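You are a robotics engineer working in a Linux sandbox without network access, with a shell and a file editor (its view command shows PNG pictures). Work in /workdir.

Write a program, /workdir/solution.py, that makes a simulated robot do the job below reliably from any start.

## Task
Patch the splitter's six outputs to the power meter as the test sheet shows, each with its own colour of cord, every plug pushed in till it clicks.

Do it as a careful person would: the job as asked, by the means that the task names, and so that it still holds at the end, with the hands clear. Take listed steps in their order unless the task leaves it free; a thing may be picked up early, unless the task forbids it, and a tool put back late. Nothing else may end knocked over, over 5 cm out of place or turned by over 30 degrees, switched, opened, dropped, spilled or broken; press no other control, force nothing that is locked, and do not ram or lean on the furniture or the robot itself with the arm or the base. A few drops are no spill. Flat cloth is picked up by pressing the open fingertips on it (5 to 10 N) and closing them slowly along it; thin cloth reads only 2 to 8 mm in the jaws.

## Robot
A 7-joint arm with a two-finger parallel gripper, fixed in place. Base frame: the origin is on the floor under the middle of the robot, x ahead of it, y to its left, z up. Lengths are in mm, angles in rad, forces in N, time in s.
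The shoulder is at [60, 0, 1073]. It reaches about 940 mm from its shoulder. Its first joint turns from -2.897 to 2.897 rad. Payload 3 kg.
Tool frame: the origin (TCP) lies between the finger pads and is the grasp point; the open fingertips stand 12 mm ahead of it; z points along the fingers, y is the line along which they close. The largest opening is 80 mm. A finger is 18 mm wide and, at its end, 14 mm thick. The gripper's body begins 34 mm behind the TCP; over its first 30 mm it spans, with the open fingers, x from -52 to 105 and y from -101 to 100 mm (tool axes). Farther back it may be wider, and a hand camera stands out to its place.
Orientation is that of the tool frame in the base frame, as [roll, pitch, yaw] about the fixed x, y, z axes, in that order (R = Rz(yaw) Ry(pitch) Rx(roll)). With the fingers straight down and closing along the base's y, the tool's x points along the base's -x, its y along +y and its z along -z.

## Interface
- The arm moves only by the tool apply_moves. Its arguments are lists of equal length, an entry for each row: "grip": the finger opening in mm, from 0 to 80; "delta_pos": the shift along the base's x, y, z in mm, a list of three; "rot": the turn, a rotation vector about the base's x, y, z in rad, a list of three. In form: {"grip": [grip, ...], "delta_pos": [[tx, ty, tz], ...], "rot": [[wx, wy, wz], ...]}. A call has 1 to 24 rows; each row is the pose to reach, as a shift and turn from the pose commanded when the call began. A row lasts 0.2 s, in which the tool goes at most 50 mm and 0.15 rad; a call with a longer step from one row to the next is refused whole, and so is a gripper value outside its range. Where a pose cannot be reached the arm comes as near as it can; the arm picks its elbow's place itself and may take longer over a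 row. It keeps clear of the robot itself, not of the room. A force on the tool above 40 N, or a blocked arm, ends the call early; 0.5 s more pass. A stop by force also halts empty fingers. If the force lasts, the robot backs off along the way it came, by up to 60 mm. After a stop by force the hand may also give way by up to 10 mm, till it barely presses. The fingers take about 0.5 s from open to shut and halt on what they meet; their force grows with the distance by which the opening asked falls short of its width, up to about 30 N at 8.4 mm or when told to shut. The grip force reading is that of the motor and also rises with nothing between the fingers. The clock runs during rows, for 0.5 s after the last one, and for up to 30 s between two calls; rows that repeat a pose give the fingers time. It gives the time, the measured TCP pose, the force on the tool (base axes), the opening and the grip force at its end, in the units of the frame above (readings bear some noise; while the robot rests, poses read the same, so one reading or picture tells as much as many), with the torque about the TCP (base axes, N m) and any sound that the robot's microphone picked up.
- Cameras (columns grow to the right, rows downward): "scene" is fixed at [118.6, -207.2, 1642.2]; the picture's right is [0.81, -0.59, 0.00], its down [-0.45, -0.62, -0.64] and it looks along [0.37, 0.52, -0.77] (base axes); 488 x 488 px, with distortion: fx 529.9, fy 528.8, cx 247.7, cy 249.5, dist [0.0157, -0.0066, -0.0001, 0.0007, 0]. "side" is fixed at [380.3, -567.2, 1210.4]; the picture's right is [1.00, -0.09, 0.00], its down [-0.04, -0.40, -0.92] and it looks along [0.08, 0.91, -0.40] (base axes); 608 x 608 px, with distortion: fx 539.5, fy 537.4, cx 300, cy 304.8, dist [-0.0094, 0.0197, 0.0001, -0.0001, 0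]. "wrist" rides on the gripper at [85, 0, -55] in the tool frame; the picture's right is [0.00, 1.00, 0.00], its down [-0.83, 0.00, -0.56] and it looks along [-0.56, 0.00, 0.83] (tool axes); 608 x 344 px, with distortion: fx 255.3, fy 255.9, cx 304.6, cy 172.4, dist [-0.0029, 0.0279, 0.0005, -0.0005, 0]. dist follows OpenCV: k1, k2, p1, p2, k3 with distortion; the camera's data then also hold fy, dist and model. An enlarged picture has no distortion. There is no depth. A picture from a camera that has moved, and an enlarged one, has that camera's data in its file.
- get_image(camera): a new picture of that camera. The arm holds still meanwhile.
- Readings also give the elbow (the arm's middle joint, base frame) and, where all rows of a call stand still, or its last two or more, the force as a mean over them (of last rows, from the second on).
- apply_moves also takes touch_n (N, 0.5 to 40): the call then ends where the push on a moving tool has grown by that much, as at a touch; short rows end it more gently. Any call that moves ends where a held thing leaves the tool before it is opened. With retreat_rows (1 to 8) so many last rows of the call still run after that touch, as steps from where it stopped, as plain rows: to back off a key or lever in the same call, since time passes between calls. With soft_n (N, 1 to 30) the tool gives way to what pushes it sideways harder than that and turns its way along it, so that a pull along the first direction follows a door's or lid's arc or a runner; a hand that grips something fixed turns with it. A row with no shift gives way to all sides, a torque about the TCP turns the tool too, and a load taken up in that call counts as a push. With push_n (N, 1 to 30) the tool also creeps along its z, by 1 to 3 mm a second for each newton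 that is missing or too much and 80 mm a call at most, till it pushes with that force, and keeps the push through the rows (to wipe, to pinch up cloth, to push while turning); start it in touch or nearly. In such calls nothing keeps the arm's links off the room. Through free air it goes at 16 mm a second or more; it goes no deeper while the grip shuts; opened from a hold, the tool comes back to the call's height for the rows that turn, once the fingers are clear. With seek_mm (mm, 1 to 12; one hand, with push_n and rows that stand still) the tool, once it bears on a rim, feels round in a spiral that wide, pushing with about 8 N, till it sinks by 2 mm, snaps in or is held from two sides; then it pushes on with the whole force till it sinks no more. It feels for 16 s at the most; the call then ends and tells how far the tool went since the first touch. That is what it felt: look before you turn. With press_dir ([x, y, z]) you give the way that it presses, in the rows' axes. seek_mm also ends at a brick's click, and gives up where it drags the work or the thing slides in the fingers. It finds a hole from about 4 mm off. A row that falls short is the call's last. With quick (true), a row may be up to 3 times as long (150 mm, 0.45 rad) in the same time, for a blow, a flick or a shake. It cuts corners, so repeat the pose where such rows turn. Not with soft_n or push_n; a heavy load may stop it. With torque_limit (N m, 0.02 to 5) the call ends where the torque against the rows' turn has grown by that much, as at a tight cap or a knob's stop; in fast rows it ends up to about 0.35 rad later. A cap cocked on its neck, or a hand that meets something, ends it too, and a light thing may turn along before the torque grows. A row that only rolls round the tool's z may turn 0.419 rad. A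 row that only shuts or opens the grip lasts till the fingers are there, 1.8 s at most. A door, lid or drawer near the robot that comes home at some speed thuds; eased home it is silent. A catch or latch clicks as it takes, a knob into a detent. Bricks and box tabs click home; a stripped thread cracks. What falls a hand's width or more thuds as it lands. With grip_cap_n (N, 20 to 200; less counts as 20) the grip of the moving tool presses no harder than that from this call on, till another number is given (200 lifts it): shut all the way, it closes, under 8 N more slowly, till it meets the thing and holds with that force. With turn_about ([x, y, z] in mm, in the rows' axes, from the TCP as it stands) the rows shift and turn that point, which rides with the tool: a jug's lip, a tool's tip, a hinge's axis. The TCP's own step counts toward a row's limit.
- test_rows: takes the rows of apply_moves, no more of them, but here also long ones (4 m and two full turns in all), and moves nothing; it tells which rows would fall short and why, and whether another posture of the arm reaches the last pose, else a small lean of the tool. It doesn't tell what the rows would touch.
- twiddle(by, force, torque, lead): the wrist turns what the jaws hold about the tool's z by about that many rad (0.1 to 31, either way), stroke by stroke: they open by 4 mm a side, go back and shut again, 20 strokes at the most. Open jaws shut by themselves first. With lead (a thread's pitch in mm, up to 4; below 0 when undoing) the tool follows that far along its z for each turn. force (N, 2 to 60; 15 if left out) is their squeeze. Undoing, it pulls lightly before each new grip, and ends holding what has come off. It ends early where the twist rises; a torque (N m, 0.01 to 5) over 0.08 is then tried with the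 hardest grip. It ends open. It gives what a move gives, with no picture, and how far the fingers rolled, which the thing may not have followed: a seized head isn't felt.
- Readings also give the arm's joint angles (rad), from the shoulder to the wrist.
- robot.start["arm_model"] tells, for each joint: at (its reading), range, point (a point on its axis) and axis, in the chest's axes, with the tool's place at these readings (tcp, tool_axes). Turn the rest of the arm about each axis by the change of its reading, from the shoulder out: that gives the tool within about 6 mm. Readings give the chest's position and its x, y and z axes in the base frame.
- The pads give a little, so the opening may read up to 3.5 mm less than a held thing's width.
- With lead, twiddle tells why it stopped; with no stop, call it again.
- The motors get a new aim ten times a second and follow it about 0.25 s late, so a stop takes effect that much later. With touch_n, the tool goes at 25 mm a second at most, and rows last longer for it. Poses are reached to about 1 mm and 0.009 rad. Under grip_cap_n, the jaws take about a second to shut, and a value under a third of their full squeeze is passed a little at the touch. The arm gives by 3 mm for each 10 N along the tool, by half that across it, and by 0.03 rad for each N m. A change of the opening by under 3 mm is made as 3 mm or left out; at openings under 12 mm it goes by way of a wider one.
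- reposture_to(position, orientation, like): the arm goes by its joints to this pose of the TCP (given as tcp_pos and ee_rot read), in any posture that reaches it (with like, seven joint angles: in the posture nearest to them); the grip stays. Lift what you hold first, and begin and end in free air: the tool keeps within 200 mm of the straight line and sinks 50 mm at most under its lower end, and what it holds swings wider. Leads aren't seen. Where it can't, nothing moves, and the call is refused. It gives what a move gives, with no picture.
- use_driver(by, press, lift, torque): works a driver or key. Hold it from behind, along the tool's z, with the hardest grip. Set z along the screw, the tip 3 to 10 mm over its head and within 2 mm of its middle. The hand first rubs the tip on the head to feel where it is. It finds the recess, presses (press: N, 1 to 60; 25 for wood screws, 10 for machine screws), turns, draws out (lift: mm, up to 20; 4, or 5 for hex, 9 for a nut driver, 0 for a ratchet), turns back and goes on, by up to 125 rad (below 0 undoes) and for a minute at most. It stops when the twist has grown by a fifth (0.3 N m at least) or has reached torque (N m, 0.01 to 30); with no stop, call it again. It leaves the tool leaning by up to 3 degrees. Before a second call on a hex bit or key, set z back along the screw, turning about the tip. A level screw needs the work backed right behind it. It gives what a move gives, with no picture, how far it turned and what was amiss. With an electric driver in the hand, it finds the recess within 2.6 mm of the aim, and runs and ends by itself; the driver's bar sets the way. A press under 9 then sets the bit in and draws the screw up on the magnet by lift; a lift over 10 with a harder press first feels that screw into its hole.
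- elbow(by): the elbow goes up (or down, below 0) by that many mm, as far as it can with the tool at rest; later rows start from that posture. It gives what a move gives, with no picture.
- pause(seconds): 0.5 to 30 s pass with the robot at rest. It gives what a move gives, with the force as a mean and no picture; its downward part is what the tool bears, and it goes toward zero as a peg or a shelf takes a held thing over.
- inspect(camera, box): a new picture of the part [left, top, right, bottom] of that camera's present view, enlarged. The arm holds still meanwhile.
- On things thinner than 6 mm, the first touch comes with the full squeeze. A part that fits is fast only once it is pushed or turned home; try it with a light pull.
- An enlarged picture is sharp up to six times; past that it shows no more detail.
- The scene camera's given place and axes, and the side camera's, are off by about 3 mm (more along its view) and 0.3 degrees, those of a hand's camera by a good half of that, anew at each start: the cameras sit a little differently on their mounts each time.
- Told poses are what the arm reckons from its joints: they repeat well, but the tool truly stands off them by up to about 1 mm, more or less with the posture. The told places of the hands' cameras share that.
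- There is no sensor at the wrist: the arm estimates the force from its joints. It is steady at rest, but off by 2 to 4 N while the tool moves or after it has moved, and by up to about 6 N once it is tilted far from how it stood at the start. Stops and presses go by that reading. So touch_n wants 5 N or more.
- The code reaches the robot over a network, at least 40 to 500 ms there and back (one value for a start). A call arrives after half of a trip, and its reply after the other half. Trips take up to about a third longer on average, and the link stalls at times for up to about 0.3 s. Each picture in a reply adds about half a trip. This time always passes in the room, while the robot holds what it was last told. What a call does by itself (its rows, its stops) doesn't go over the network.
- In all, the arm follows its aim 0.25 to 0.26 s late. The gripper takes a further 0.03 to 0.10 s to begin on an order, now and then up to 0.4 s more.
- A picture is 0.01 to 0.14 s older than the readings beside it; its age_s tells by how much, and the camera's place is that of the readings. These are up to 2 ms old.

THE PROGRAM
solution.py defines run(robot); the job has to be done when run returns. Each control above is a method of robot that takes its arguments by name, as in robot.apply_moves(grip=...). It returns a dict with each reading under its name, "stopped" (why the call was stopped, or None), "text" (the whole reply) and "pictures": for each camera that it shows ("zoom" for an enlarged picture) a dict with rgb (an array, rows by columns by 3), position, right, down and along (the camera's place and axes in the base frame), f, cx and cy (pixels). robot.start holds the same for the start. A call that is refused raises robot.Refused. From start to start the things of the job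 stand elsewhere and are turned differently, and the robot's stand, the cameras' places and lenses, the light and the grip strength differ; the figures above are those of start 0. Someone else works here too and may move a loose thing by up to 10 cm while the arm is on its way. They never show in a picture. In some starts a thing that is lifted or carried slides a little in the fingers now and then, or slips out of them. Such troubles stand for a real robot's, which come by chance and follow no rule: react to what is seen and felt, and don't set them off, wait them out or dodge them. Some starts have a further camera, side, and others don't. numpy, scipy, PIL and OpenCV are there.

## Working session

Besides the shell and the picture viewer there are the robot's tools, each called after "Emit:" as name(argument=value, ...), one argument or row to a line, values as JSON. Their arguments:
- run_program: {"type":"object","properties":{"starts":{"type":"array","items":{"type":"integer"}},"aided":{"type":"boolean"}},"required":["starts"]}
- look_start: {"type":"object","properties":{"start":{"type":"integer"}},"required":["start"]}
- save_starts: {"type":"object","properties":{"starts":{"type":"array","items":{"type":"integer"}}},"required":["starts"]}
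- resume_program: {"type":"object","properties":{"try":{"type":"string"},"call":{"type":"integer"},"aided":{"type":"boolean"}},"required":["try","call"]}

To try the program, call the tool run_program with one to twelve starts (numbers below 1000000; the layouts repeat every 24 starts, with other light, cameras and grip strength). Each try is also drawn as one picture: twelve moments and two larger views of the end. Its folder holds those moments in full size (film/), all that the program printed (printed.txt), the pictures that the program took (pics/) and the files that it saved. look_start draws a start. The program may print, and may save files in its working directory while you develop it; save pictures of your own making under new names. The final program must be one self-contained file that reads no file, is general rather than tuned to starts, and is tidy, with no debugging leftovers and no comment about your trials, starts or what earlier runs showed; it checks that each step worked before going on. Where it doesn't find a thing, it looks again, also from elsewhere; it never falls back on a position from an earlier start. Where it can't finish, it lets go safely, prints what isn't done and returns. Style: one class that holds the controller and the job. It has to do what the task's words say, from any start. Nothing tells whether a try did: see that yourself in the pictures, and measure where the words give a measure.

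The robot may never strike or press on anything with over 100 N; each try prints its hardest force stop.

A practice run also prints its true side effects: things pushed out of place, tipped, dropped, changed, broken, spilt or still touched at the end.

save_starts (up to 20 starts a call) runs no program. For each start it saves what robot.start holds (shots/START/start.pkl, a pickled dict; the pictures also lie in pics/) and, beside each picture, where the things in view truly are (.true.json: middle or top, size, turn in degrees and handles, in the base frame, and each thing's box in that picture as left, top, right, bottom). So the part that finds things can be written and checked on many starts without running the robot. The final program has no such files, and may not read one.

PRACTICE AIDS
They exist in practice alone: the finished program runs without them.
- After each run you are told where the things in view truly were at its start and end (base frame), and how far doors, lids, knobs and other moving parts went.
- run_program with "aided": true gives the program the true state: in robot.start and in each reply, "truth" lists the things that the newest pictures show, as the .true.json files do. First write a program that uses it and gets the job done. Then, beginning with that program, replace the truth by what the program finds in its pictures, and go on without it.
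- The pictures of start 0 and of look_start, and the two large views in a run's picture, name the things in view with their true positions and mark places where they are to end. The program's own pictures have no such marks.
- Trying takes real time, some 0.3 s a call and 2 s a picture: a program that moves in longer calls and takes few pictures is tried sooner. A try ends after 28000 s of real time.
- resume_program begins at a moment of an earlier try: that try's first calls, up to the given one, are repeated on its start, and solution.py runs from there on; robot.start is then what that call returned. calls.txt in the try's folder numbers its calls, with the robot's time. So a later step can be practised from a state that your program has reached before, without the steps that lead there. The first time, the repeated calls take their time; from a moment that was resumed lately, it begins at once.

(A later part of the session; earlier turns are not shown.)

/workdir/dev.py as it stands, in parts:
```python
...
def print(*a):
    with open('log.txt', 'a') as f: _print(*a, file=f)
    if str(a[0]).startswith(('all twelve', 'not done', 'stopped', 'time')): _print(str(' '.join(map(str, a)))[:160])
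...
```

```bash
cd /workdir && sed -n 1300,1760p main.py
```

```text
        return None

    def carry(self, plug, box, index):
        """Bring the held plug in front of its socket."""
        if self.is_crossed(plug) and not self.draw_back(self.heading, 30):
            return False
        lifted = self.at_height(self.pos, 55)
        if self.clearance(lifted - self.ahead(self.heading) * 15, self.heading, self.LEAN) > 5:
            lifted -= self.ahead(self.heading) * 15
        return (self.creep(lifted) and self.holding() and self.convey(self.staging(box, index), box.heading)
                and self.holding())

    def sight_plug(self, view, held):
        """How far the held plug's axis lies to the right of the TCP and below it."""
        right = self.right(self.heading)
        corner = self.pos + self.ahead(self.heading) * (held.nose - 8) + UP * 2 - right * 8
        front = self.rectify(view, view.rgb, corner, right / 10, -UP / 10, (161, 200))
        chroma = np.ptp(front[:, 60:100].mean(1), axis=1)
        top = np.argmax(chroma > 0.5 * chroma[:150].max())
        chroma = np.ptp(front[top + 5:top + 20].mean(0), axis=1)
        columns = np.nonzero(chroma >= 0.5 * chroma.max())[0]
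        return (columns[0] + columns[-1]) / 20 - 8, top / 10 - 2 + self.PLUG_AXIS

    def aim(self, box, index, held, trust):
        """Where the hand has to be for the held plug's nose to meet its socket; None if the box is not there.

        The picture may correct the height that the grasp on the table gave by up to trust.
        """
        view = self.picture()
        fit = self.refit(view, box)
        aside, drop = self.sight_plug(view, held)
        print('  refit', (fit.centre - box.centre).round(1), np.degrees(fit.heading - box.heading).round(1), round(fit.score, 1), 'aside', round(aside, 1), 'z', round(fit.centre[2] + drop + 0.9, 1), 'level', round(held.level, 1))  # DBG
        if fit.score < 4 or np.linalg.norm(fit.centre - box.centre) > 20:
            return None
        box.centre, box.heading = fit.centre, fit.heading
        mouth = self.socket(box, index) - self.ahead(box.heading) * held.nose
        level = held.level + np.clip(mouth[2] + drop + 0.9 - held.level, -trust, trust) * 0.7
        return np.append((mouth - self.right(box.heading) * np.clip(aside, -1, 1))[:2], level)

    def press(self, rest, end):
        """Push on in small steps till the latch clicks, the plug sticks or the hand is past the end."""
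        forward = self.ahead(self.heading)
        for _ in range(10):
            if self.clicks or not self.holding():
                break
            self.rows(np.outer([1, 2, 2], forward))
            depth, force = (self.pos - end) @ forward, (rest - self.force) @ forward
            print('     press', round(depth, 1), round(force, 1))  # DBG
            if force > (8 if depth < self.AT_MOUTH else 12.5) or depth > 1:
                break

    def wiggle(self, rest, rounds):
        """Push on while rocking the plug a little; a straight push may slide the box before the latch takes."""
        forward, right = self.ahead(self.heading), self.right(self.heading)
        phases = np.arange(1, 13)[:, None] * np.pi / 3
        for _ in range(rounds):
            if self.clicks or not self.holding() or (rest - self.force) @ forward > 23:
                break
            self.rows(np.minimum(phases / 4, 2) * forward + np.sin(phases) * right + np.sin(phases / 2) * UP,
                      0.025 * np.sin(phases / 2) * right, turn_about=(forward * 22 - UP * 10).tolist())
            print('     wiggle', self.clicks, round((rest - self.force) @ forward, 1))  # DBG

    def ease_off(self, rest):
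        forward = self.ahead(self.heading)
        self.rows([forward * ((self.force - rest) @ forward) / self.STIFFNESS] * 2)

    def push_home(self, end, seek):
        """Push the held plug on till it clicks; with seek, feel round for the way where it is blocked."""
        forward, rest = self.ahead(self.heading), self.force
        self.rows(np.outer([2, 4, 6, 7, 7], forward))
        self.press(rest, end)
        if seek and not self.clicks and (self.pos - end) @ forward < self.AT_MOUTH:
            self.ease_off(rest)
            self.rows(np.zeros((3, 3)), push_n=10, seek_mm=4, press_dir=forward.tolist())
            print('     seek', round((self.pos - end) @ forward, 1))  # DBG
        depth = (self.pos - end) @ forward
        if depth > self.AT_MOUTH:
            self.wiggle(rest, 4 if depth > self.AT_MOUTH + 0.8 else 2)
        print('  insert', self.clicks, 'lateral', round((self.pos - end) @ self.right(self.heading), 1), 'z', round(self.pos[2] - end[2], 1))  # DBG
        self.ease_off(rest)

    def comes_out(self):
        """Draw the held plug gently back from its socket; tells whether the socket lets it go."""
        return self.move(self.pos - self.ahead(self.heading) * 12, step=1.2, touch_n=7) or not self.reply['stopped']

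    def insert(self, box, index, held):
        """Push the held plug into its socket, with a fresh aim if it is blocked; tells whether it sticks there."""
        for trust, seek in ((1, False), (4, False), (4, True)):
            mouth = self.aim(box, index, held, trust)
            if mouth is None:
                break
            forward = self.ahead(box.heading)
            self.move(mouth - forward * 14, box.heading, self.LEAN, step=12)
            if not self.settle(mouth - forward * 5, box.heading, self.LEAN, 0.5) or not self.holding():
                break
            self.push_home(mouth + forward * self.SOCKET_DEPTH, seek)
            if self.clicks or not self.comes_out():
                return True
            if not (self.holding() and self.creep(self.staging(box, index), box.heading)):
                break
        return False

    def withdraw(self):
        """Let go of a seated plug and rise clear of it."""
        self.set_grip(self.OPENING)
        self.move(self.pos + UP * 18 - self.ahead(self.heading) * 8, step=10)
        self.move(self.at_height(self.pos - self.ahead(self.heading) * 40, self.TRAVEL_HEIGHT))

    def give_back(self, box):
        """Take a plug that did not go in away from its box."""
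        back = -self.ahead(box.heading)
        self.move(self.pos + back * 20, step=4, touch_n=12)
        self.creep(self.at_height(self.pos + back * 30, 80))
        self.creep(self.at_height(self.pos + back * (130 - self.box_gap(self.pos[None])[0]), 60))

    def plug_in(self, plug, step):
        """Take a plug to its socket and seat it; tells whether the arm could try."""
        colour, end = plug.key
        box, index = self.boxes[end], self.sheet[colour][end]
        seat = self.socket(box, index) - self.ahead(box.heading) * 15 + UP * 11
        self.grip = self.OPENING
        if not self.come_over(self.at_height(plug.centre, self.tip_drop(self.LEAN)), plug.heading, self.LEAN,
                              [(pos, box.heading, self.LEAN) for pos in (self.staging(box, index), seat)]):
            return False
        held = self.pick(plug, step.roll)
        if held is None:
            return True
        arrived, self.clicks = self.carry(plug, box, index), 0
        if arrived and self.insert(box, index, held):
            self.withdraw()
            self.forget(plug)
            if self.clicks:
                self.plugged.add(plug.key)
                self.widths.append(held.width)
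                print(f'{self.name(colour, end)} clicked in')
            else:
                self.check_sockets([end])
            return True
        print('  failed, arrived', arrived, self.reply['stopped'], self.reply['grip_width'], self.force)  # DBG
        if self.box_gap(self.pos[None])[0] < 100 and self.reply['grip_width'] > 2:
            self.give_back(box)
        self.expect_at(plug, self.pos)
        self.put_down()
        if arrived:
            self.tries[colour, end, 'refused'] += 1
            if self.tries[colour, end, 'refused'] > 1 and self.has_room(colour, end):
                self.rolled.add(plug.key)
            self.check_sockets([end])
        return True

    # ------------------------------------------------------------------ seated plugs

    def grip_seated(self, colour, end):
        """Take hold of a plug that sticks in its socket."""
        heading = self.boxes[end].heading
        pos = self.socket_for(colour, end) - self.ahead(heading) * 24 + UP * 10
        near = pos - self.ahead(heading) * 8 + UP * 20
        self.grip = self.OPENING
        if self.come_over(near, heading, self.LEAN) and self.creep(near, heading) and self.creep(pos, heading):
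            self.settle(pos, heading, self.LEAN)
            self.set_grip(0.0)
        print('  grip seated', colour, end, self.reply['grip_width'])  # DBG
        if not self.holding():
            self.withdraw()
        return self.grip == 0

    def reseat(self, key):
        """Press home a plug that sticks in its socket, or take it away if it is loose there."""
        if not self.grip_seated(*key):
            return
        rest, self.clicks, silent = self.force, 0, key in self.unlatched
        self.press(rest, self.pos + self.ahead(self.heading) * 4)
        self.wiggle(rest, 3 if silent else 1)
        self.ease_off(rest)
        if self.clicks:
            self.pops -= not silent
            self.unlatched.discard(key)
            print(f'{self.name(*key)} was pressed home')
        elif silent and self.comes_out():
            self.strike_off(key)
            self.give_back(self.boxes[key[1]])
            self.put_down()
            return
        self.withdraw()

    def strike_off(self, key):
        self.plugged.discard(key)
        self.unlatched.discard(key)

    def is_filled(self, view, colour, end):
        points = self.patch(self.socket_for(colour, end) + UP * 2, self.boxes[end].heading, (-25, -14), (0, 1))
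        print('  seated', colour, end, round(self.tints(self.colours_at(view, points) / 180)[colour].mean(), 2))  # DBG
        return self.tints(self.colours_at(view, points) / 180)[colour].mean() > 0.15

    def bare_nose(self, view, colour, end):
        """How much of a plug's white nose shows in front of its socket, from an enlarged picture."""
        socket = self.socket_for(colour, end)
        points = self.patch(socket + UP * self.PLUG_AXIS, self.boxes[end].heading, (-14, 0), (0, 1))
        chroma = np.ptp(self.colours_at(self.close_up(view, socket, 100), points).mean(0), axis=1)
        return np.clip(1 - chroma / np.median(chroma[:6]), 0, 1)[6:].sum()

    def check_sockets(self, ends=(0, 1)):
        """Compare the sockets with the record: strike off the empty ones and press home what came unlatched."""
        doubtful = []
        for end in ends:
            view = self.remeasure(self.boxes[end])
            for colour in self.sheet:
                key = colour, end
                if not self.is_filled(view, *key):
                    self.pops = max(self.pops - (key in self.plugged), 0)
                    self.strike_off(key)
                elif key in self.unlatched or key not in self.plugged:
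                    self.plugged.add(key)
                    self.unlatched.add(key)
                    self.tries[colour, end, 'reseat'] += 1
                    doubtful += [(np.inf, key)] * (self.tries[colour, end, 'reseat'] < 5)
                elif self.pops:
                    doubtful.append((self.bare_nose(view, *key), key))
        print('check', self.pops, [(round(float(nose), 1), *key) for nose, key in doubtful])  # DBG
        for _, key in sorted(doubtful, reverse=True):
            if self.pops or key in self.unlatched:
                self.reseat(key)
        if len(ends) == 2:
            self.pops = 0

    # ------------------------------------------------------------------ cords caught behind a box's foot

    def outer_side(self, end):
        """1 if a box's right wall faces away from its neighbour, -1 if its left does."""
        return np.sign((self.boxes[end].centre - self.boxes[1 - end].centre) @ self.right(self.boxes[end].heading))

    def cords_at_wall(self, view, corner, forward, outward, side):
        """The cords that come out from under a side wall, which begins at that corner, behind the front foot."""
        depths, snags = np.arange(-20.0, 120.0), []
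        strip = corner + depths[:, None, None] * forward + np.arange(6, 16)[:, None] * outward
        rgb = cv2.GaussianBlur(self.colours_at(view, strip), (0, 0), 0.8)
        seen = self.sample(self.open_view(view), self.project(view, strip))
        for colour, tint in self.tints(rgb / np.maximum(median_filter(rgb, (21, 1, 1)), 30)).items():
            profile = np.convolve(np.sort(cv2.dilate(tint * seen, np.ones((7, 1), np.uint8)))[:, 3], np.ones(7) / 7, 'same')
            depth = depths[profile.argmax()]
            if profile.max() > 0.08: print('  wall', side, colour, depth, round(profile.max(), 2))  # DBG
            if profile.max() > 0.33 and depth > self.FOOT_DEPTHS[0]:
                snags.append(SimpleNamespace(colour=colour, side=side, point=corner + forward * max(depth, 36)))
        return snags

    def find_snags(self, end):
        """The cords that pass under a side wall of a box behind its front foot."""
        box, snags = self.boxes[end], []
        forward, right = self.ahead(box.heading), self.right(box.heading)
        for side in (-1, 1):
            wall = self.at_height(box.centre + right * side * self.BOX_WIDTH / 2, self.PLUG_AXIS)
            eye = wall + right * side * (50 if side == self.outer_side(end) else 10) - forward * 60 + UP * 250
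            while self.radius(eye) > 680 and (wall - eye) @ forward < 300:
                eye -= forward * 10
            lean = np.arctan2((wall - eye) @ forward + 50, 250) - self.CAMERA_PITCH + np.radians(6)
            self.grip = 80.0
            self.travel(eye - self.attitude(box.heading, lean).apply(self.CAMERA), box.heading, lean)
            snags += self.cords_at_wall(self.close_up(self.picture(), wall + forward * 50, 150), wall, forward, right * side, side)
        return snags

    def list_handles(self, end):
        """The colours whose plug, seated in a box, would serve to lift it off its snags, the best first."""
        box = self.boxes[end]
        best = 1.5 * self.PITCH * np.mean([snag.side for snag in self.snags[end]])
        colours = [colour for colour in self.sheet if (colour, end) in self.plugged or (
            all(snag.colour != colour for snag in self.snags[end]) and self.has_room(colour, end))]
        return sorted(colours, key=lambda colour: abs(self.on_box(box, self.socket_for(colour, end))[1] - best))

    def next_shift(self, end, pose):
        """How far a lifted box has yet to go back, and the side that is to swing (0 for none) to spare its middle."""
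        shift, side = self.displacement(end, pose), self.outer_side(end)
        outer, inner = (max((self.on_box(pose, snag.point)[0] for snag in self.snags[end] if snag.side == wall),
                            default=-np.inf) for wall in (side, -side))
        depth, used = max(outer, inner), np.linalg.norm(shift)
        straight = np.linalg.norm(shift + self.ahead(pose.heading) * max(depth - 5, 0)) < self.NUDGE_LIMIT + 2
        return (max(min(depth + 6, self.REST_LIMIT - used), min(depth, self.LIFT_LIMIT - used), 0),
                0 if straight or outer < inner + 5 else side)

    def shift_box(self, colour, end, rise, plan):
        """Raise a box's front by a seated plug and move it in small steps.

        For each pose of the box, the plan tells how far it has yet to go back and which side is to swing.
        """
        box = self.boxes[end]
        if not self.grip_seated(colour, end):
            return
        level, across = self.pos[2], self.on_box(box, self.socket_for(colour, end))[1]
        self.move(self.pos + (self.ahead(box.heading) * 0.24 + UP) * rise, step=2)
        pose = SimpleNamespace(centre=box.centre + (self.ahead(box.heading) / 4 + UP) * (rise - 5), heading=box.heading)
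        for _ in range(24):
            pose = self.fit_row(self.picture(), pose.centre, pose.heading)
            way, side = plan(pose)
            print('  lift', pose.centre.round(1), np.degrees(pose.heading).round(1), round(pose.score, 1), 'need', round(max([self.on_box(pose, snag.point)[0] for snag in self.snags[end]], default=0), 1), 'spare', round(way, 1), side, self.pos.round(1), self.force)  # DBG
            if abs(way) < 1.5 or pose.score < 4 or self.pops or not self.holding():
                break
            arm = np.array([self.FOOT_ACROSS + side * across, side * (self.FOOT_DEPTHS[1] + 24)])
            turn = np.clip(way, -6, 8) / np.linalg.norm(arm)
            step = turn * (self.ahead(pose.heading) * arm[0] + self.right(pose.heading) * arm[1])
            self.move(np.append((self.pos + step)[:2], level + rise), pose.heading + side * turn, step=2)
            pose.centre = pose.centre + step * 0.7
        self.move(np.append((self.pos - self.ahead(self.heading) * 0.3 * rise)[:2], level), step=2)
        self.withdraw()
        box.centre, box.heading = self.at_height(pose.centre, self.SOCKET_HEIGHT), pose.heading
        self.check_sockets([end])

    def swing_forward(self, end, side, lack):
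        """Swing one side of a box forward by a seated plug till its pose lacks nothing by that measure."""
        box = self.boxes[end]
        colours = [colour for colour in self.sheet if (colour, end) in self.plugged and self.has_room(colour, end)]
        if colours and self.tries[None, end, 'swing'] < 3:
            self.tries[None, end, 'swing'] += 1
            colour = min(colours, key=lambda colour: abs(self.on_box(box, self.socket_for(colour, end))[1] - side * 20))
            self.shift_box(colour, end, self.EASE, lambda pose: (-max(lack(pose), 0), side))

    def restore(self, end):
        """Bring a box forward again that the pushing has taken too far from its place."""
        box = self.boxes[end]
        shift = self.displacement(end, box)
        if np.linalg.norm(shift) > self.REST_LIMIT and shift @ self.ahead(box.heading) > 0:
            self.swing_forward(end, np.copysign(1, shift @ self.right(box.heading)), lambda pose: 2 * (
                np.linalg.norm(self.displacement(end, pose)) - self.NUDGE_LIMIT + 2))

    def free_cords(self):
        """Free the cords that are caught behind a front foot; their plugs are too thick to pass under a box."""
        self.snags = [self.find_snags(end) for end in (0, 1)]
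        for end in (0, 1, 0, 1):
            for colour in self.list_handles(end) if self.snags[end] else ():
                print('handle by', colour, end, [(snag.colour, snag.side) for snag in self.snags[end]])  # DBG
                if self.seat({(colour, end)}, 4):
                    self.shift_box(colour, end, self.HOIST, lambda pose: self.next_shift(end, pose))
                    self.snags[end] = self.find_snags(end)
                    break
        self.snags = [[], []]

    # ------------------------------------------------------------------ the job

    def name(self, colour, end):
        return f'the {colour} plug at {("output", "channel")[end]} {("123456", "ABCDEF")[end][self.sheet[colour][end]]}'

    def steps_spent(self, key):
        return sum(count for (*other, _), count in self.tries.items() if tuple(other) == key)

    def rank(self, plug):
        """Plugs against a box come first, then those that slack loops of cord would soon cover."""
        heading, key = self.work_heading(), (plug.colour, self.destination(plug))
        offset = plug.centre - self.work_point(0, 0)
        return (abs(offset @ self.right(heading)) + abs(offset @ self.ahead(heading)) / 2
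                - 600 * self.is_walled_in(plug) + 700 * (self.steps_spent(key) // 8) + 900 * (not self.has_room(*key))
                + 600 * (key in self.rolled and len(self.open_ends(plug.colour)) == 2))

    def take_step(self, plug, steps):
        """Take the most promising of these steps; a kind of step loses favour each time it is taken."""
        for step in steps:
            step.cost += self.tries[(*plug.key, step.kind)] * self.chance.uniform(30, 50) / (1 + (step.cost == 0))
        print(round(self.reply['time']), 'handle', *plug.key, plug.centre[:2].round(1), round(np.degrees(plug.heading)), round(float(plug.likeness), 2), 'tries', self.steps_spent(plug.key), 'direct', bool(self.list_picks(plug)), 'crossed', self.is_crossed(plug), 'cord', len(plug.cord) * 5, {k: round(min(s.cost for s in steps if s.kind == k)) for k in {s.kind for s in steps}})  # DBG
        for _ in range(5):
            if not steps:
                break
            best = min(steps, key=lambda step: step.cost)
            if best.act(plug, best):
                self.tries[(*plug.key, best.kind)] += 1
                return
            steps = [step for step in steps if step.kind != best.kind or abs(step.distance - best.distance) > 50
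                     or abs(self.wrap(step.heading - best.heading)) > 0.5 or step.lean < best.lean]
        self.tries[(*plug.key, 'none')] += 8 - self.steps_spent(plug.key) % 8

    def handle(self, plug):
        """Bring a plug one step nearer to its socket."""
        steps = (self.list_picks(plug) + self.list_sweeps(plug) + self.list_body_holds(plug)
                 + self.list_cord_holds(plug) + self.list_rolls(plug))
        if self.is_walled_in(plug):
            steps += self.list_rakes(plug) + self.list_drags(plug)
        if not steps:
            self.sight_far_cord(plug)
            steps = self.list_rakes(plug)
        self.take_step(plug, steps)

    def fish(self, colour, end):
        """Draw out a plug that can't be seen by its cord, which is followed from the seated end."""
        box, heading = self.boxes[1 - end], self.work_heading()
        seated = self.socket_for(colour, 1 - end) - self.ahead(box.heading) * 17
        chart = self.look(self.work_point(170, 0.3 * (seated - self.work_point(0, 0)) @ self.right(heading)), 350, heading, 450)
        scale = (chart.eye[2] - chart.origin[2]) / (chart.eye[2] - seated[2])
        mate = SimpleNamespace(colour=colour, heading=box.heading, centre=chart.eye + (seated - chart.eye) * scale)
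        cord = [SimpleNamespace(distance=self.CORD_LENGTH - piece.distance, point=piece.point, found=piece.found,
                                heading=self.wrap(piece.heading + np.pi))
                for piece in self.trace(chart, mate, 590)[:30:-1]]
        print('fish', colour, end, len(cord), cord and (cord[0].point.round(), cord[0].distance))  # DBG
        if cord and all(plug.colour != colour for plug in self.loose):
            plug = SimpleNamespace(colour=colour, key=(colour, end), centre=cord[0].point, heading=cord[0].heading,
                                   likeness=0.0, chart=chart, cord=cord)
            plug.others = self.foreign(chart, plug)
            self.loose.append(plug)
            self.take_step(plug, self.list_cord_holds(plug) or self.list_rakes(plug))

    def seat(self, wanted, patience):
        """Work till the wanted plugs are seated, with at most so many steps for each; tells whether they are."""
        unseen = 0
        for _ in range(patience * len(wanted)):
            if self.pops:
                self.check_sockets()
            if wanted <= self.plugged:
                break
            self.make_room()
            if self.missing() > unseen:
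                self.survey()
            unseen = self.missing()
            sought = sorted(key for key in wanted - self.plugged if self.steps_spent(key) < patience)
            plugs = [plug for plug in self.loose if (plug.colour, self.destination(plug)) in sought]
            if plugs:
                plug = self.examine(min(plugs, key=self.rank))
                if plug is not None:
                    self.handle(plug)
                    self.least_likeness = self.SURE_LIKENESS
            elif sought:
                colour, end = min(sought, key=self.steps_spent)
                self.tries[colour, end, 'search'] += 3
                self.least_likeness, unseen = max(self.least_likeness - 0.06, 0.72), 0
                self.check_sockets()
                if self.open_ends(colour) == [end]:
                    self.fish(colour, end)
            else:
                break
            for plug in self.loose:
                plug.chart = None
        return wanted <= self.plugged

    def patch_all(self):
        wanted = {(colour, end) for colour in self.sheet for end in (0, 1)}
        for _ in range(3):
            done = self.seat(wanted, 24)
            self.check_sockets()
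            self.restore(0)
            self.restore(1)
            if not self.unlatched and (not done or wanted <= self.plugged):
                return

    def run(self):
        try:
            self.locate_boxes()
            self.calibrate_mount()
            self.note_places()
            self.read_sheet()
            self.survey()
            self.free_cords()
            self.patch_all()
        except (RuntimeError, self.robot.Refused) as trouble:
            print('stopped:', trouble)
            if self.backdrop and self.grip == 0:
                self.put_down()
        self.rise()
        undone = [self.name(colour, end) for colour in self.sheet for end in self.open_ends(colour)]
        undone += [self.name(*key) + ' (no click was heard)' for key in sorted(self.unlatched)]
        print('all twelve plugs are seated' if self.sheet and not undone else 'not done: ' + (', '.join(undone) or 'all'))
        print('time', round(self.reply['time']))  # DBG


def run(robot):
    Patcher(robot).run()
```

```bash
cd /workdir && cat C && cat L && W=170 ./C 074 210 600 2300 | cut -c1-190 | head -150
```

```text
#!/bin/bash
W=${W:-230} ./L "$@" | awk '{ if ($0 ~ /\|OK\|$/ && $0 !~ /insert|@/) { split($0,a,"|"); print a[1] " OK" } else print }'
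#!/bin/bash
python3 /workdir/lg.py "$@" | sed 's/pick /p/g; s/insert 1 [^|]*|OK/OK/g; s/remeasured \[[^]]*\]/rm/g; s/ at \[[^]]*\]//g; s/ to \[[^]]*\]//g; s/truth off \[[^]]*\]/T/g; s/ |/|/g; s/|width /|w/g; s/ sk0//g; s/the held thing left the tool[^|]*/LEFT/g' | cut -c1-${W:-260} | tail -n +2
621 bro1 (410,60,-86) .95 t1|rake d 50 c17 stroke 45|h0.1|
643 bro1 (391,62,-92) .93 t2|R-3 c70 88 sk-180 87 body|h3.9|w7.8|
679 blu1 (422,9,-75) .98 t2|R-3 c40 -75 -63 body|h3.5|w7|
711 bro1 (440,179,-88) .96 t3 D OK
759 blu1 (418,38,-96) .98 t3 D|pdeep -0.7 7.1 |
785 gre0 (430,502,12) .98 t1 D OK
829 blu0 (281,486,-141) .87 t4 D X|R-3 c143 -141 -63 body|h5.8|w9.9|
887 blu0 (330,446,22) .89 t5 D|pdeep 0.7 10.5 |pdeep 6.5 18 0.24434609527920614|@ 916 passed its limit at 40 N (the [0, -2, 2]|pdeep 0 0 -0.24434609527920614|
922 blu0 (340,445,29) .9 t6 D|pdeep 0.3 7.8 |insert 0 -0.3 z -0.2|OK|
986 blu1 (416,39,-77) .98 t4|rake d 50 c47 stroke 45|h-0.1|
1019 blu1 (383,44,-73) .99 t5|R-3 c-130 -73 lean -40 -78 roll|h3.4|w7.1|tip None 30 -40 7.1|pdeep -0.4 6.9 0.24434609527920614|
1086 blu1 (372,137,-59) .99 t6 D|R-3 c-94 -59 lean -40 27 roll|h4|w7.1|tip None 30 40 7.1|pdeep -0.6 7.1 -0.24434609527920614|insert 0 0.1 z 0.3|insert 0 -0.7 z -0.2|seek
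1246 bro0 (422,548,22) .97 t1 D|pdeep 0.1 7.8 |insert 0 -0.3 z -0.5|rm 0.4 14.2 moved 0.6|check 0 [(inf, 'brown', 0)]|the brown plug at output 4 was pressed home|
1318 ora1 (302,25,-88) .94 t0|R40 c38 -108 sk-20 -78 cord|R85 c58 -85 lean 8 -85 cord|R65 c89 130 sk-140 102 cord|h0.3|w0|
1381 ora1 (374,79,-109) .98 t1|R-3 c50 -109 lean 8 -63 body|h3.4|w7.8|
1412 ora1 (412,79,-61) .97 t2 D OK
1464 yel0 (268,523,78) .98 t0 D OK
1518 red1 (391,-80,-75) .99 t0 D|pdeep -0.5 7.8 |insert 0 -0.3 z 0.1|OK|
1584 yel1 (353,-60,-81) .99 t0 D OK
1633 blu1 (409,178,51) .92 t8 X|drag h11|
1664 ora0 (304,609,76) .98 t0 D OK
1714 blu1 (375,183,63) .88 t9 D X|phigh 3.9 8.3 |failed, arrived False None 8.3 [0.3 -1 -0.3]|
1755 blu1 (438,156,61) .92 t10|R-3 c112 86 sk25 lean 8 57 body|h4.4|w7|no blue [408 6 744] 0|@ 1797 pop None [1, -2, -0]|S1|rm 0.3 11 moved 0.4|rm 17.5 11.1 moved 45.1|ch
1910 yel1 (398,94,32) .96 t1 D X|R55 c48 50 lean 8 24 cord|R70 c60 82 sk40 -6 cord|h2.4|w1|
1962 yel1 (412,-60,14) .98 t2 D|@ 1977 passed its limit at 40 N (the [2, -0, -1]|pdeep 0.7 7.8 |failed, arrived True None 7.8 [1.3 -0.5 0.7]|rm 17.7 12.9 moved 46.3|S4|
2058 yel1 (385,34,29) .94 t4 D X|R40 c74 68 sk20 54 cord|h0.3|w0|no blue [407 70 744] 0.81|S5|
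2159 yel1 (417,-83,0) .98 t5 D|R-3 c40 0 -6 body|h3.6|w7.6|
2188 yel1 (399,-112,-18) .98 t6 D|pdeep -0.5 7.8 |failed, arrived True None 7.8 [1.3 -0.3 -0.7]|rm 17.7 12.1 moved 45.3|check 0 [(inf, 'brown', 1)]|stopped: cap|not done:
```

```bash
cd /workdir && cat dev.py && cat mkexp.py && cat xlib.txt && cat xall.txt && cat pl.py
```

```text
"""solution.py for development: the debug prints go to a file, so the tool's reply stays short"""
import sys,os
s=open('/workdir/main.py').read(); s=s[:s.index('\ndef run(robot):')]
s=s.replace("UP = np.array([0.0, 0.0, 1.0])","""UP = np.array([0.0, 0.0, 1.0])
_print = print
def print(*a):
    with open('log.txt', 'a') as f: _print(*a, file=f)
    if str(a[0]).startswith(('all twelve', 'not done', 'stopped', 'time')): _print(str(' '.join(map(str, a)))[:160])
""",1)
cap=os.environ.get('CAP','1900')
s=s.replace("    def examine(self, expected):\n","    def examine(self, expected):\n        if self.reply['time'] > %s: raise RuntimeError('cap')\n"%cap,1)
s=s.replace("        print(round(self.reply['time']), 'handle',","""        ts = [t for t in getattr(self, 'truth', None) or [] if t['name'] == plug.colour + ' plug' and np.linalg.norm(np.array(t['centre']) - plug.centre) < 30]
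        if ts and (abs(self.wrap(plug.heading - np.radians(ts[0]['yaw'] + 90))) > 0.2 or np.linalg.norm(np.array(ts[0]['centre']) - plug.centre) > 3): print('  truth off', (np.array(ts[0]['centre']) - plug.centre).round(1), round(np.degrees(self.wrap(plug.heading - np.radians(ts[0]['yaw'] + 90)))), ts[0].get('foot_top_z'))
        print(round(self.reply['time']), 'handle',""",1)
s=s.replace("        self.clicks += str(","        self.truth = reply.get('truth') or getattr(self, 'truth', None)\n        self.clicks += str(",1)
tail=open(sys.argv[1]).read() if len(sys.argv)>1 else "\ndef run(robot):\n    Patcher(robot).run()\n"
open('/workdir/solution.py','w').write(s+'\n'+tail)
"""mkexp.py RUN START T BODY: solution.py that resumes with the state of that run at time T"""
import sys,subprocess
from rl import *
run,start,t=sys.argv[1],int(sys.argv[2]),int(sys.argv[3])
P=load(run,start,t)
P0=load(run,start,0)
org=[b.origin.round(1).tolist() for b in P.boxes]
pre=f'''def run(robot):
    P = Patcher(robot); P.table = {P.table}; P.mount = np.array({P.mount.tolist()}); P.gains = np.array({P.gains.round(4).tolist()})
    P.boxes = [SimpleNamespace(centre=np.array(c), heading=h, origin=np.array(o)) for (c, h), o in zip({[(b.centre.round(1).tolist(),round(float(b.heading),4)) for b in P.boxes]}, {org})]
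    P.backdrop = tuple(np.array({np.array(P.backdrop).round(4).tolist()}))
    P.sheet = {good}; P.plugged = {P.plugged or 'set()'}
    def tr(colour, c):
        t = min((t for t in P.truth if t['name'] == colour + ' plug'), key=lambda t: np.linalg.norm(np.array(t['centre']) - c))
        return t
    def at(colour, x, y):
        p = SimpleNamespace(colour=colour, centre=P.at_height(np.array([x, y, 0.]), 4), heading=0., likeness=0., chart=None); P.loose.append(p); return p
'''
open('/tmp/exp.py','w').write(pre+''.join('    '+l for l in open(sys.argv[4])))
import os
subprocess.run(['python3','dev.py','/tmp/exp.py'],env={**os.environ,'CAP':'99999'})
print('call',max(int(l.split()[0]) for l in open(P.dir+'/calls.txt') if l[0].isdigit() and float(l.split()[1])<=t+0.6))
P.widths = [8.0]
def grab(plug, lean):
    P.grip = 20.0
    pt = plug.centre + P.ahead(plug.heading) * 3
    ok = P.come_over(P.at_height(pt, P.tip_drop(lean)), plug.heading, lean)
    h = P.lower(pt, plug.heading, lean, 3.0); w = P.set_grip(0.0)
    print('X grab', plug.centre.round(), round(np.degrees(plug.heading)), ok, round(h, 1), 'width', w)
    return w
def rel_height(lean, roll):
    return -P.attitude(0., lean, roll).apply(P.hull)[:, 2].min() + 7
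def drop(plug, roll, lean=None):
    lean = P.lean if lean is None else lean
    z = rel_height(lean, roll)
    for s in (0.35, 0.7, 1.0):
        ok = P.move(P.at_height(P.pos, max(rel_height(lean, roll * s) + 4 * (s < 1), P.pos[2] - P.table)), lean=lean, roll=roll * s, touch_n=14)
    print('X drop', ok, P.reply['stopped'], round(z), round(np.degrees(P.roll)), P.reply['grip_width'])
    P.expect_at(plug, P.pos)
    P.set_grip(45.0)
    P.move(P.pos - P.rot.apply(UP) * 30 + UP * 10, roll=P.roll)
    P.move(P.at_height(P.pos, 170), roll=P.roll); P.move(P.pos)
def stretch(plug, span):
    colour, end = plug.key
    mate = P.socket_for(colour, 1 - end) - P.ahead(P.boxes[1 - end].heading) * 50
    side = 1 if end else -1
    best = None
    for back in (170, 150, 190, 130):
        d = back - (P.work_point(0, 0) - mate) @ P.ahead(P.work_heading())
        pt = mate + side * P.right(P.work_heading()) * np.sqrt(span ** 2 - d * d) - P.ahead(P.work_heading()) * d
        h = np.arctan2(*(pt - mate)[1::-1])
        if P.accessible(pt, h, P.lean, 10): best = pt, h; break
    pt, h = best
    P.draw_back(P.heading, 3)
    ok = P.convey(P.at_height(pt - P.ahead(h) * 50, 45), h); f0 = P.force
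    print('X conveyed', ok, P.pos.round(), f0)
    for k in range(20):
        if np.linalg.norm((P.pos - mate)[:2]) > span: break
        P.rows(np.outer([2, 4, 4], P.ahead(h)))
        if (f0 - P.force) @ P.ahead(h) > 4: break
    print('X stretched', round(np.linalg.norm((P.pos - mate)[:2])), (P.force - f0).round(1), P.reply['grip_width'])
    P.move(P.pos - P.ahead(h) * 25)
shots = []
def snap(plug):
    v = P.aim_at(plug.centre, 150, P.work_heading())
    z = P.close_up(v, plug.centre - P.ahead(plug.heading) * 30, 250)
    shots.append(cv2.resize(np.clip(z.rgb[..., ::-1], 0, 255).astype(np.uint8), (400, 320)))
    rows = shots + [shots[0] * 0] * (-len(shots) % 3)
    cv2.imwrite('shots.png', np.vstack([np.hstack(rows[i:i + 3]) for i in range(0, len(rows), 3)]))
P.widths = [8.0]; P.survey(); P.patch_all(); P.rise()
_print([(c, e) for c in P.sheet for e in P.open_ends(c)])
"""pl.py RUN START T...: plan views round the handled plug at these times"""
import sys,re,rl,cv2,numpy as np,off
from mont import mont
ims=[]; run,s=sys.argv[1:3]
for t in sys.argv[3:]:
    P=rl.load(run,s,float(t)); f=rl.pic_at(P,float(t)); v=off.see(P,f)
    c=None
    for l in open(P.dir+'/log.txt'):
        m=re.match(r'(\d+) handle \w+ \d \[\s*(\S+)\s+(\S+?)\s*\]',l)
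        if m and int(m[1])<=float(t)+1: c=np.array([float(m[2]),float(m[3]),P.table+3])
    h=P.work_heading(); R,A=P.right(h),P.ahead(h); S=0.95; n=400
    im=P.rectify(v,v.rgb,c-R*n/2/S+A*n*0.55/S,R/S,-A/S,(n,n))
    im=np.ascontiguousarray(np.clip(im[...,::-1]*1.1,0,255).astype(np.uint8)); cv2.putText(im,f'{s}:{t}',(2,14),0,0.5,(0,0,255),1); ims.append(im)
mont(ims,3,'v/a.png')
```

```bash
cd /workdir && cat > /tmp/q.py <<'E'
import glob,re
n=0
for d in sorted(glob.glob('/workdir/runs/07[34]_start*')):
    L=open(d+'/log.txt').read().split('\n')
    for i,l in enumerate(L):
        m=re.match(r'(\d+) handle (\w+) (\d) (\[.*?\]) (\S+) (\S+) tries (\d+) direct (\w+) crossed (\w+) cord (\d+) (.*)',l)
        if not m: continue
        j=i+1; seg=[]
        while j<len(L) and ' handle ' not in L[j]: seg.append(L[j]); j+=1
        rel=[s for s in seg if s.strip().startswith('relay')]
        if rel and rel[-1].endswith('cord') and any('width' in s for s in seg):
            r=re.search(r'd (\S+) cost (\d+).*skew (\S+) lean (\S+)',rel[-1])
            w=[s.split()[-1] for s in seg if 'width' in s][0]
            print(d[-3:],m[1],m[2][:3]+m[3],m[5],'t'+m[7],m[8][0],m[9][0],m[11].replace("'",""),'d',r[1],'sk',r[3],'w',w); n+=1
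print(n)
E
python3 /tmp/q.py
```

```text
192 215 bro0 160 t0 T T {body: 100, pick: 45, cord: 40} d 60.0 sk 0 w 1.6
192 546 yel1 -69 t2 T F {body: 100, pick: 109, cord: 73, sweep: 74} d 125.0 sk 0 w 1.9
192 887 red1 -90 t3 T F {body: 40, pick: 75, cord: 38} d 40.0 sk 20 w 0.5
195 205 gre0 47 t1 F F {cord: 33, rake: 47, drag: 75} d 40.0 sk 0 w 0.0
195 666 yel1 -88 t0 F F {cord: 38, body: 50} d 40.0 sk -20 w 0.5
197 508 bro0 125 t0 F F {cord: 68, drag: 75, rake: 73, body: 70} d 145.0 sk 0 w 0.0
199 336 yel1 -74 t0 F F {drag: 75, body: 70, cord: 48} d 85.0 sk 0 w 1.9
202 751 blu0 67 t0 F F {cord: 33} d 40.0 sk 0 w 0.0
206 1503 gre0 -57 t11 T T {body: 141, cord: 112, pick: 134} d 185.0 sk -180 w 0.0
206 1671 red1 -53 t2 F F {cord: 33, rake: 58} d 40.0 sk 0 w 0.0
206 2589 ora1 -46 t9 F F {cord: 53, rake: 86} d 85.0 sk -20 w 0.0
208 361 gre0 77 t1 F F {cord: 72, rake: 115} d 40.0 sk -60 w 0.8
208 683 ora0 -148 t0 F F {drag: 75, body: 70, cord: 65} d 45.0 sk -180 w 1.9
209 209 gre0 67 t1 F F {cord: 38, rake: 51, drag: 75} d 40.0 sk -20 w 0.5
193 370 bro1 -79 t1 F F {drag: 75, body: 50, rake: 47, cord: 43} d 55.0 sk 20 w 1.1
194 353 red1 -23 t1 F F {cord: 33, body: 80} d 40.0 sk 0 w 1.6
194 441 blu1 -56 t5 T F {pick: 59, cord: 52, body: 76} d 95.0 sk 0 w 0.7
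194 473 blu1 -141 t6 F T {cord: 69, body: 102} d 40.0 sk 20 w 1.4
194 847 yel1 -150 t1 F F {cord: 76, body: 108} d 65.0 sk -160 w 1.6
196 303 gre1 -129 t1 F T {cord: 59, body: 130} d 105.0 sk 20 w 1.1
196 532 yel1 -24 t0 T F {cord: 33, body: 40, pick: 0} d 55.0 sk -20 w 1.1
196 947 gre1 -91 t5 F F {cord: 71, body: 105} d 50.0 sk -20 w 1.4
196 2132 gre1 -31 t21 F F {cord: 209} d 40.0 sk 0 w 2.5
201 544 bro0 138 t0 F F {drag: 75, body: 70, cord: 44} d 60.0 sk -20 w 1.6
201 621 gre0 140 t2 T F {sweep: 71, body: 100, cord: 38, pick: 60} d 40.0 sk 20 w 0.5
201 829 gre1 -12 t8 F F {drag: 112, body: 103, cord: 33, rake: 71} d 40.0 sk 0 w 0.2
201 977 gre1 -24 t9 T F {body: 84, cord: 69, pick: 107} d 40.0 sk -20 w 1.1
201 1121 red1 -18 t18 F F {cord: 85, rake: 161} d 195.0 sk 0 w 1.4
201 1286 yel1 66 t3 F F {cord: 45} d 75.0 sk 0 w 2.0
201 1417 gre1 8 t13 T F {body: 158, cord: 106, pick: 147} d 55.0 sk -20 w 1.1
201 1516 red1 -114 t21 F T {drag: 113, body: 109, cord: 102, rake: 126} d 155.0 sk 0 w 0.0
210 429 blu0 -64 t2 F T {cord: 140, body: 163} d 40.0 sk 40 w 0.0
210 458 blu0 -67 t3 F T {cord: 164, body: 166} d 45.0 sk -20 w 0.0
210 535 blu1 -63 t1 F F {cord: 33, rake: 48, drag: 75, body: 66} d 40.0 sk 0 w 0.7
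210 1318 ora1 -88 t0 F F {cord: 38, body: 120} d 65.0 sk -140 w 0.0
210 1910 yel1 32 t1 T T {cord: 48, body: 100, pick: 85} d 70.0 sk 40 w 1.0
210 2058 yel1 29 t4 T T {cord: 74, body: 100, pick: 124} d 40.0 sk 20 w 0.0
211 325 red1 -115 t0 F T {body: 130, cord: 128} d 40.0 sk 20 w 0.0
211 749 ora1 -93 t0 F F {body: 110, cord: 33} d 95.0 sk 0 w 1.5
212 408 gre1 -39 t3 F F {body: 66, cord: 65, drag: 118} d 135.0 sk 0 w 0.0
212 479 ora1 -120 t0 F T {body: 130, cord: 60} d 70.0 sk 40 w 0.4
212 839 red1 8 t1 F F {rake: 56, body: 66, cord: 33, drag: 75} d 40.0 sk 0 w 0.8
213 277 gre0 55 t1 F F {drag: 75, cord: 33, body: 66, rake: 54} d 40.0 sk 0 w 1.4
214 201 gre1 -85 t1 F F {body: 66, rake: 49, cord: 35, drag: 75} d 45.0 sk 0 w 0.7
44
```

```bash
cd /workdir && ls runs | tail -4; cat runs/077_*/log.txt | cut -c1-250; ls *.txt; cat /tmp/exp.py | tail -22; W=200 ./C 074 196 250 1100
```

```text
074_start230
075_start196
076_start196
077_start196
X grab [395. 417. 743.] 92 True 2.8 width 7.6
X conveyed False [405.  98. 783.] [0.  0.2 0.2]
X stretched 474 [-0.2 -0.5  1.5] 7.6
X grab [389.  46. 743.] -44 False 120.6 width 0.0
x1.txt
xall.txt
xlib.txt
            P.rows(np.outer([2, 4, 4], P.ahead(h)))
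            if (f0 - P.force) @ P.ahead(h) > 4: break
        print('X stretched', round(np.linalg.norm((P.pos - mate)[:2])), (P.force - f0).round(1), P.reply['grip_width'])
        P.move(P.pos - P.ahead(h) * 25)
    shots = []
    def snap(plug):
        v = P.aim_at(plug.centre, 150, P.work_heading())
        z = P.close_up(v, plug.centre - P.ahead(plug.heading) * 30, 250)
        shots.append(cv2.resize(np.clip(z.rgb[..., ::-1], 0, 255).astype(np.uint8), (400, 320)))
        rows = shots + [shots[0] * 0] * (-len(shots) % 3)
        cv2.imwrite('shots.png', np.vstack([np.hstack(rows[i:i + 3]) for i in range(0, len(rows), 3)]))
    plug = at('green', 395, 416)
    for k, what in enumerate(('stretch', 72, -72, 'stretch', 72, 0)):
        plug = P.examine(plug)
        if plug is None: break
        snap(plug)
        w = grab(plug, P.LEAN)
        if not what or w < 5: P.set_grip(20.); P.rise(); break
        if what == 'stretch':
            stretch(plug, 585); P.expect_at(plug, P.pos); P.put_down()
        else:
            P.move(P.at_height(P.pos, 40)); drop(plug, np.radians(what))
277 blu1 (419,96,-77) .97 t0 D|sweep d 0 c25 stroke 89|h0.6|
303 gre1 (446,157,-129) .98 t1 X|R105 c59 -57 sk20 -57 cord|h0.1|w1.1|
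336 gre1 (448,255,-71) .98 t2 D|pdeep -0 7.3 |
360 red1 (524,-16,-63) .98 t0|rake d 55 c15 stroke 90|h-0|
396 red1 (474,-30,-53) .98 t1 D OK
446 blu1 (409,94,-82) .99 t1 D OK
496 ora1 (350,123,-105) .96 t0|sweep d 0 c56 stroke 95|@ 512 passed its limit at 40 N (the [0, -0, -1]|h0.4|
532 yel1 (377,166,-24) .97 t0 D|R40 c33 -25 -17 cord|R-3 c40 -24 -17 body|R55 c43 -54 sk-20 -32 cord|@ 566 passed its limit at 40 N (the [1, 0, 1]|h0.3|w1.1|
582 yel1 (391,172,-88) .93 t1 D X|phigh 4.1 8.1 |insert 0 -0.2 z -0.3|OK|
651 ora1 (364,136,-95) .96 t1 D|pdeep -0 8.1 |insert 0 0.1 z -0.4|insert 0 -0.1 z 0.4|seek -1.5|OK|
753 bro0 (354,557,69) .97 t0 D OK
806 gre0 (514,572,10) .98 t1 D|pdeep -0.3 8.1 |insert 0 -0.4 z -0.3|insert 0 -0.5 z -0.5|rm -1.9 13.3 moved 36.7|check 0 [(inf, 'green', 0)]|the green plug at output 3 was pressed home|
890 gre1 (450,253,-85) .93 t3|rake d 55 c47 stroke 45|h-0|
913 gre1 (427,247,-87) .86 t4 X|R-3 c70 93 sk-180 103 body|h3.6|w7.3|
947 gre1 (333,220,-91) .99 t5|R50 c71 -168 sk-20 -77 cord|h0.4|w1.4|
988 gre1 (348,301,85) .79 t6 D X|R-3 c-70 85 lean -40 88 roll|h3.9|w7.6|tip None 30 40 7.3|pdeep -0.2 7 -0.24434609527920614|
1058 gre1 (395,416,92) .98 t7 D|R-3 c-94 92 lean -40 88 roll|h3.5|w7.3|tip None 30 -40 7.3|pdeep 0.6 10.4 |pdeep -0.4 7 -0.24434609527920614
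```

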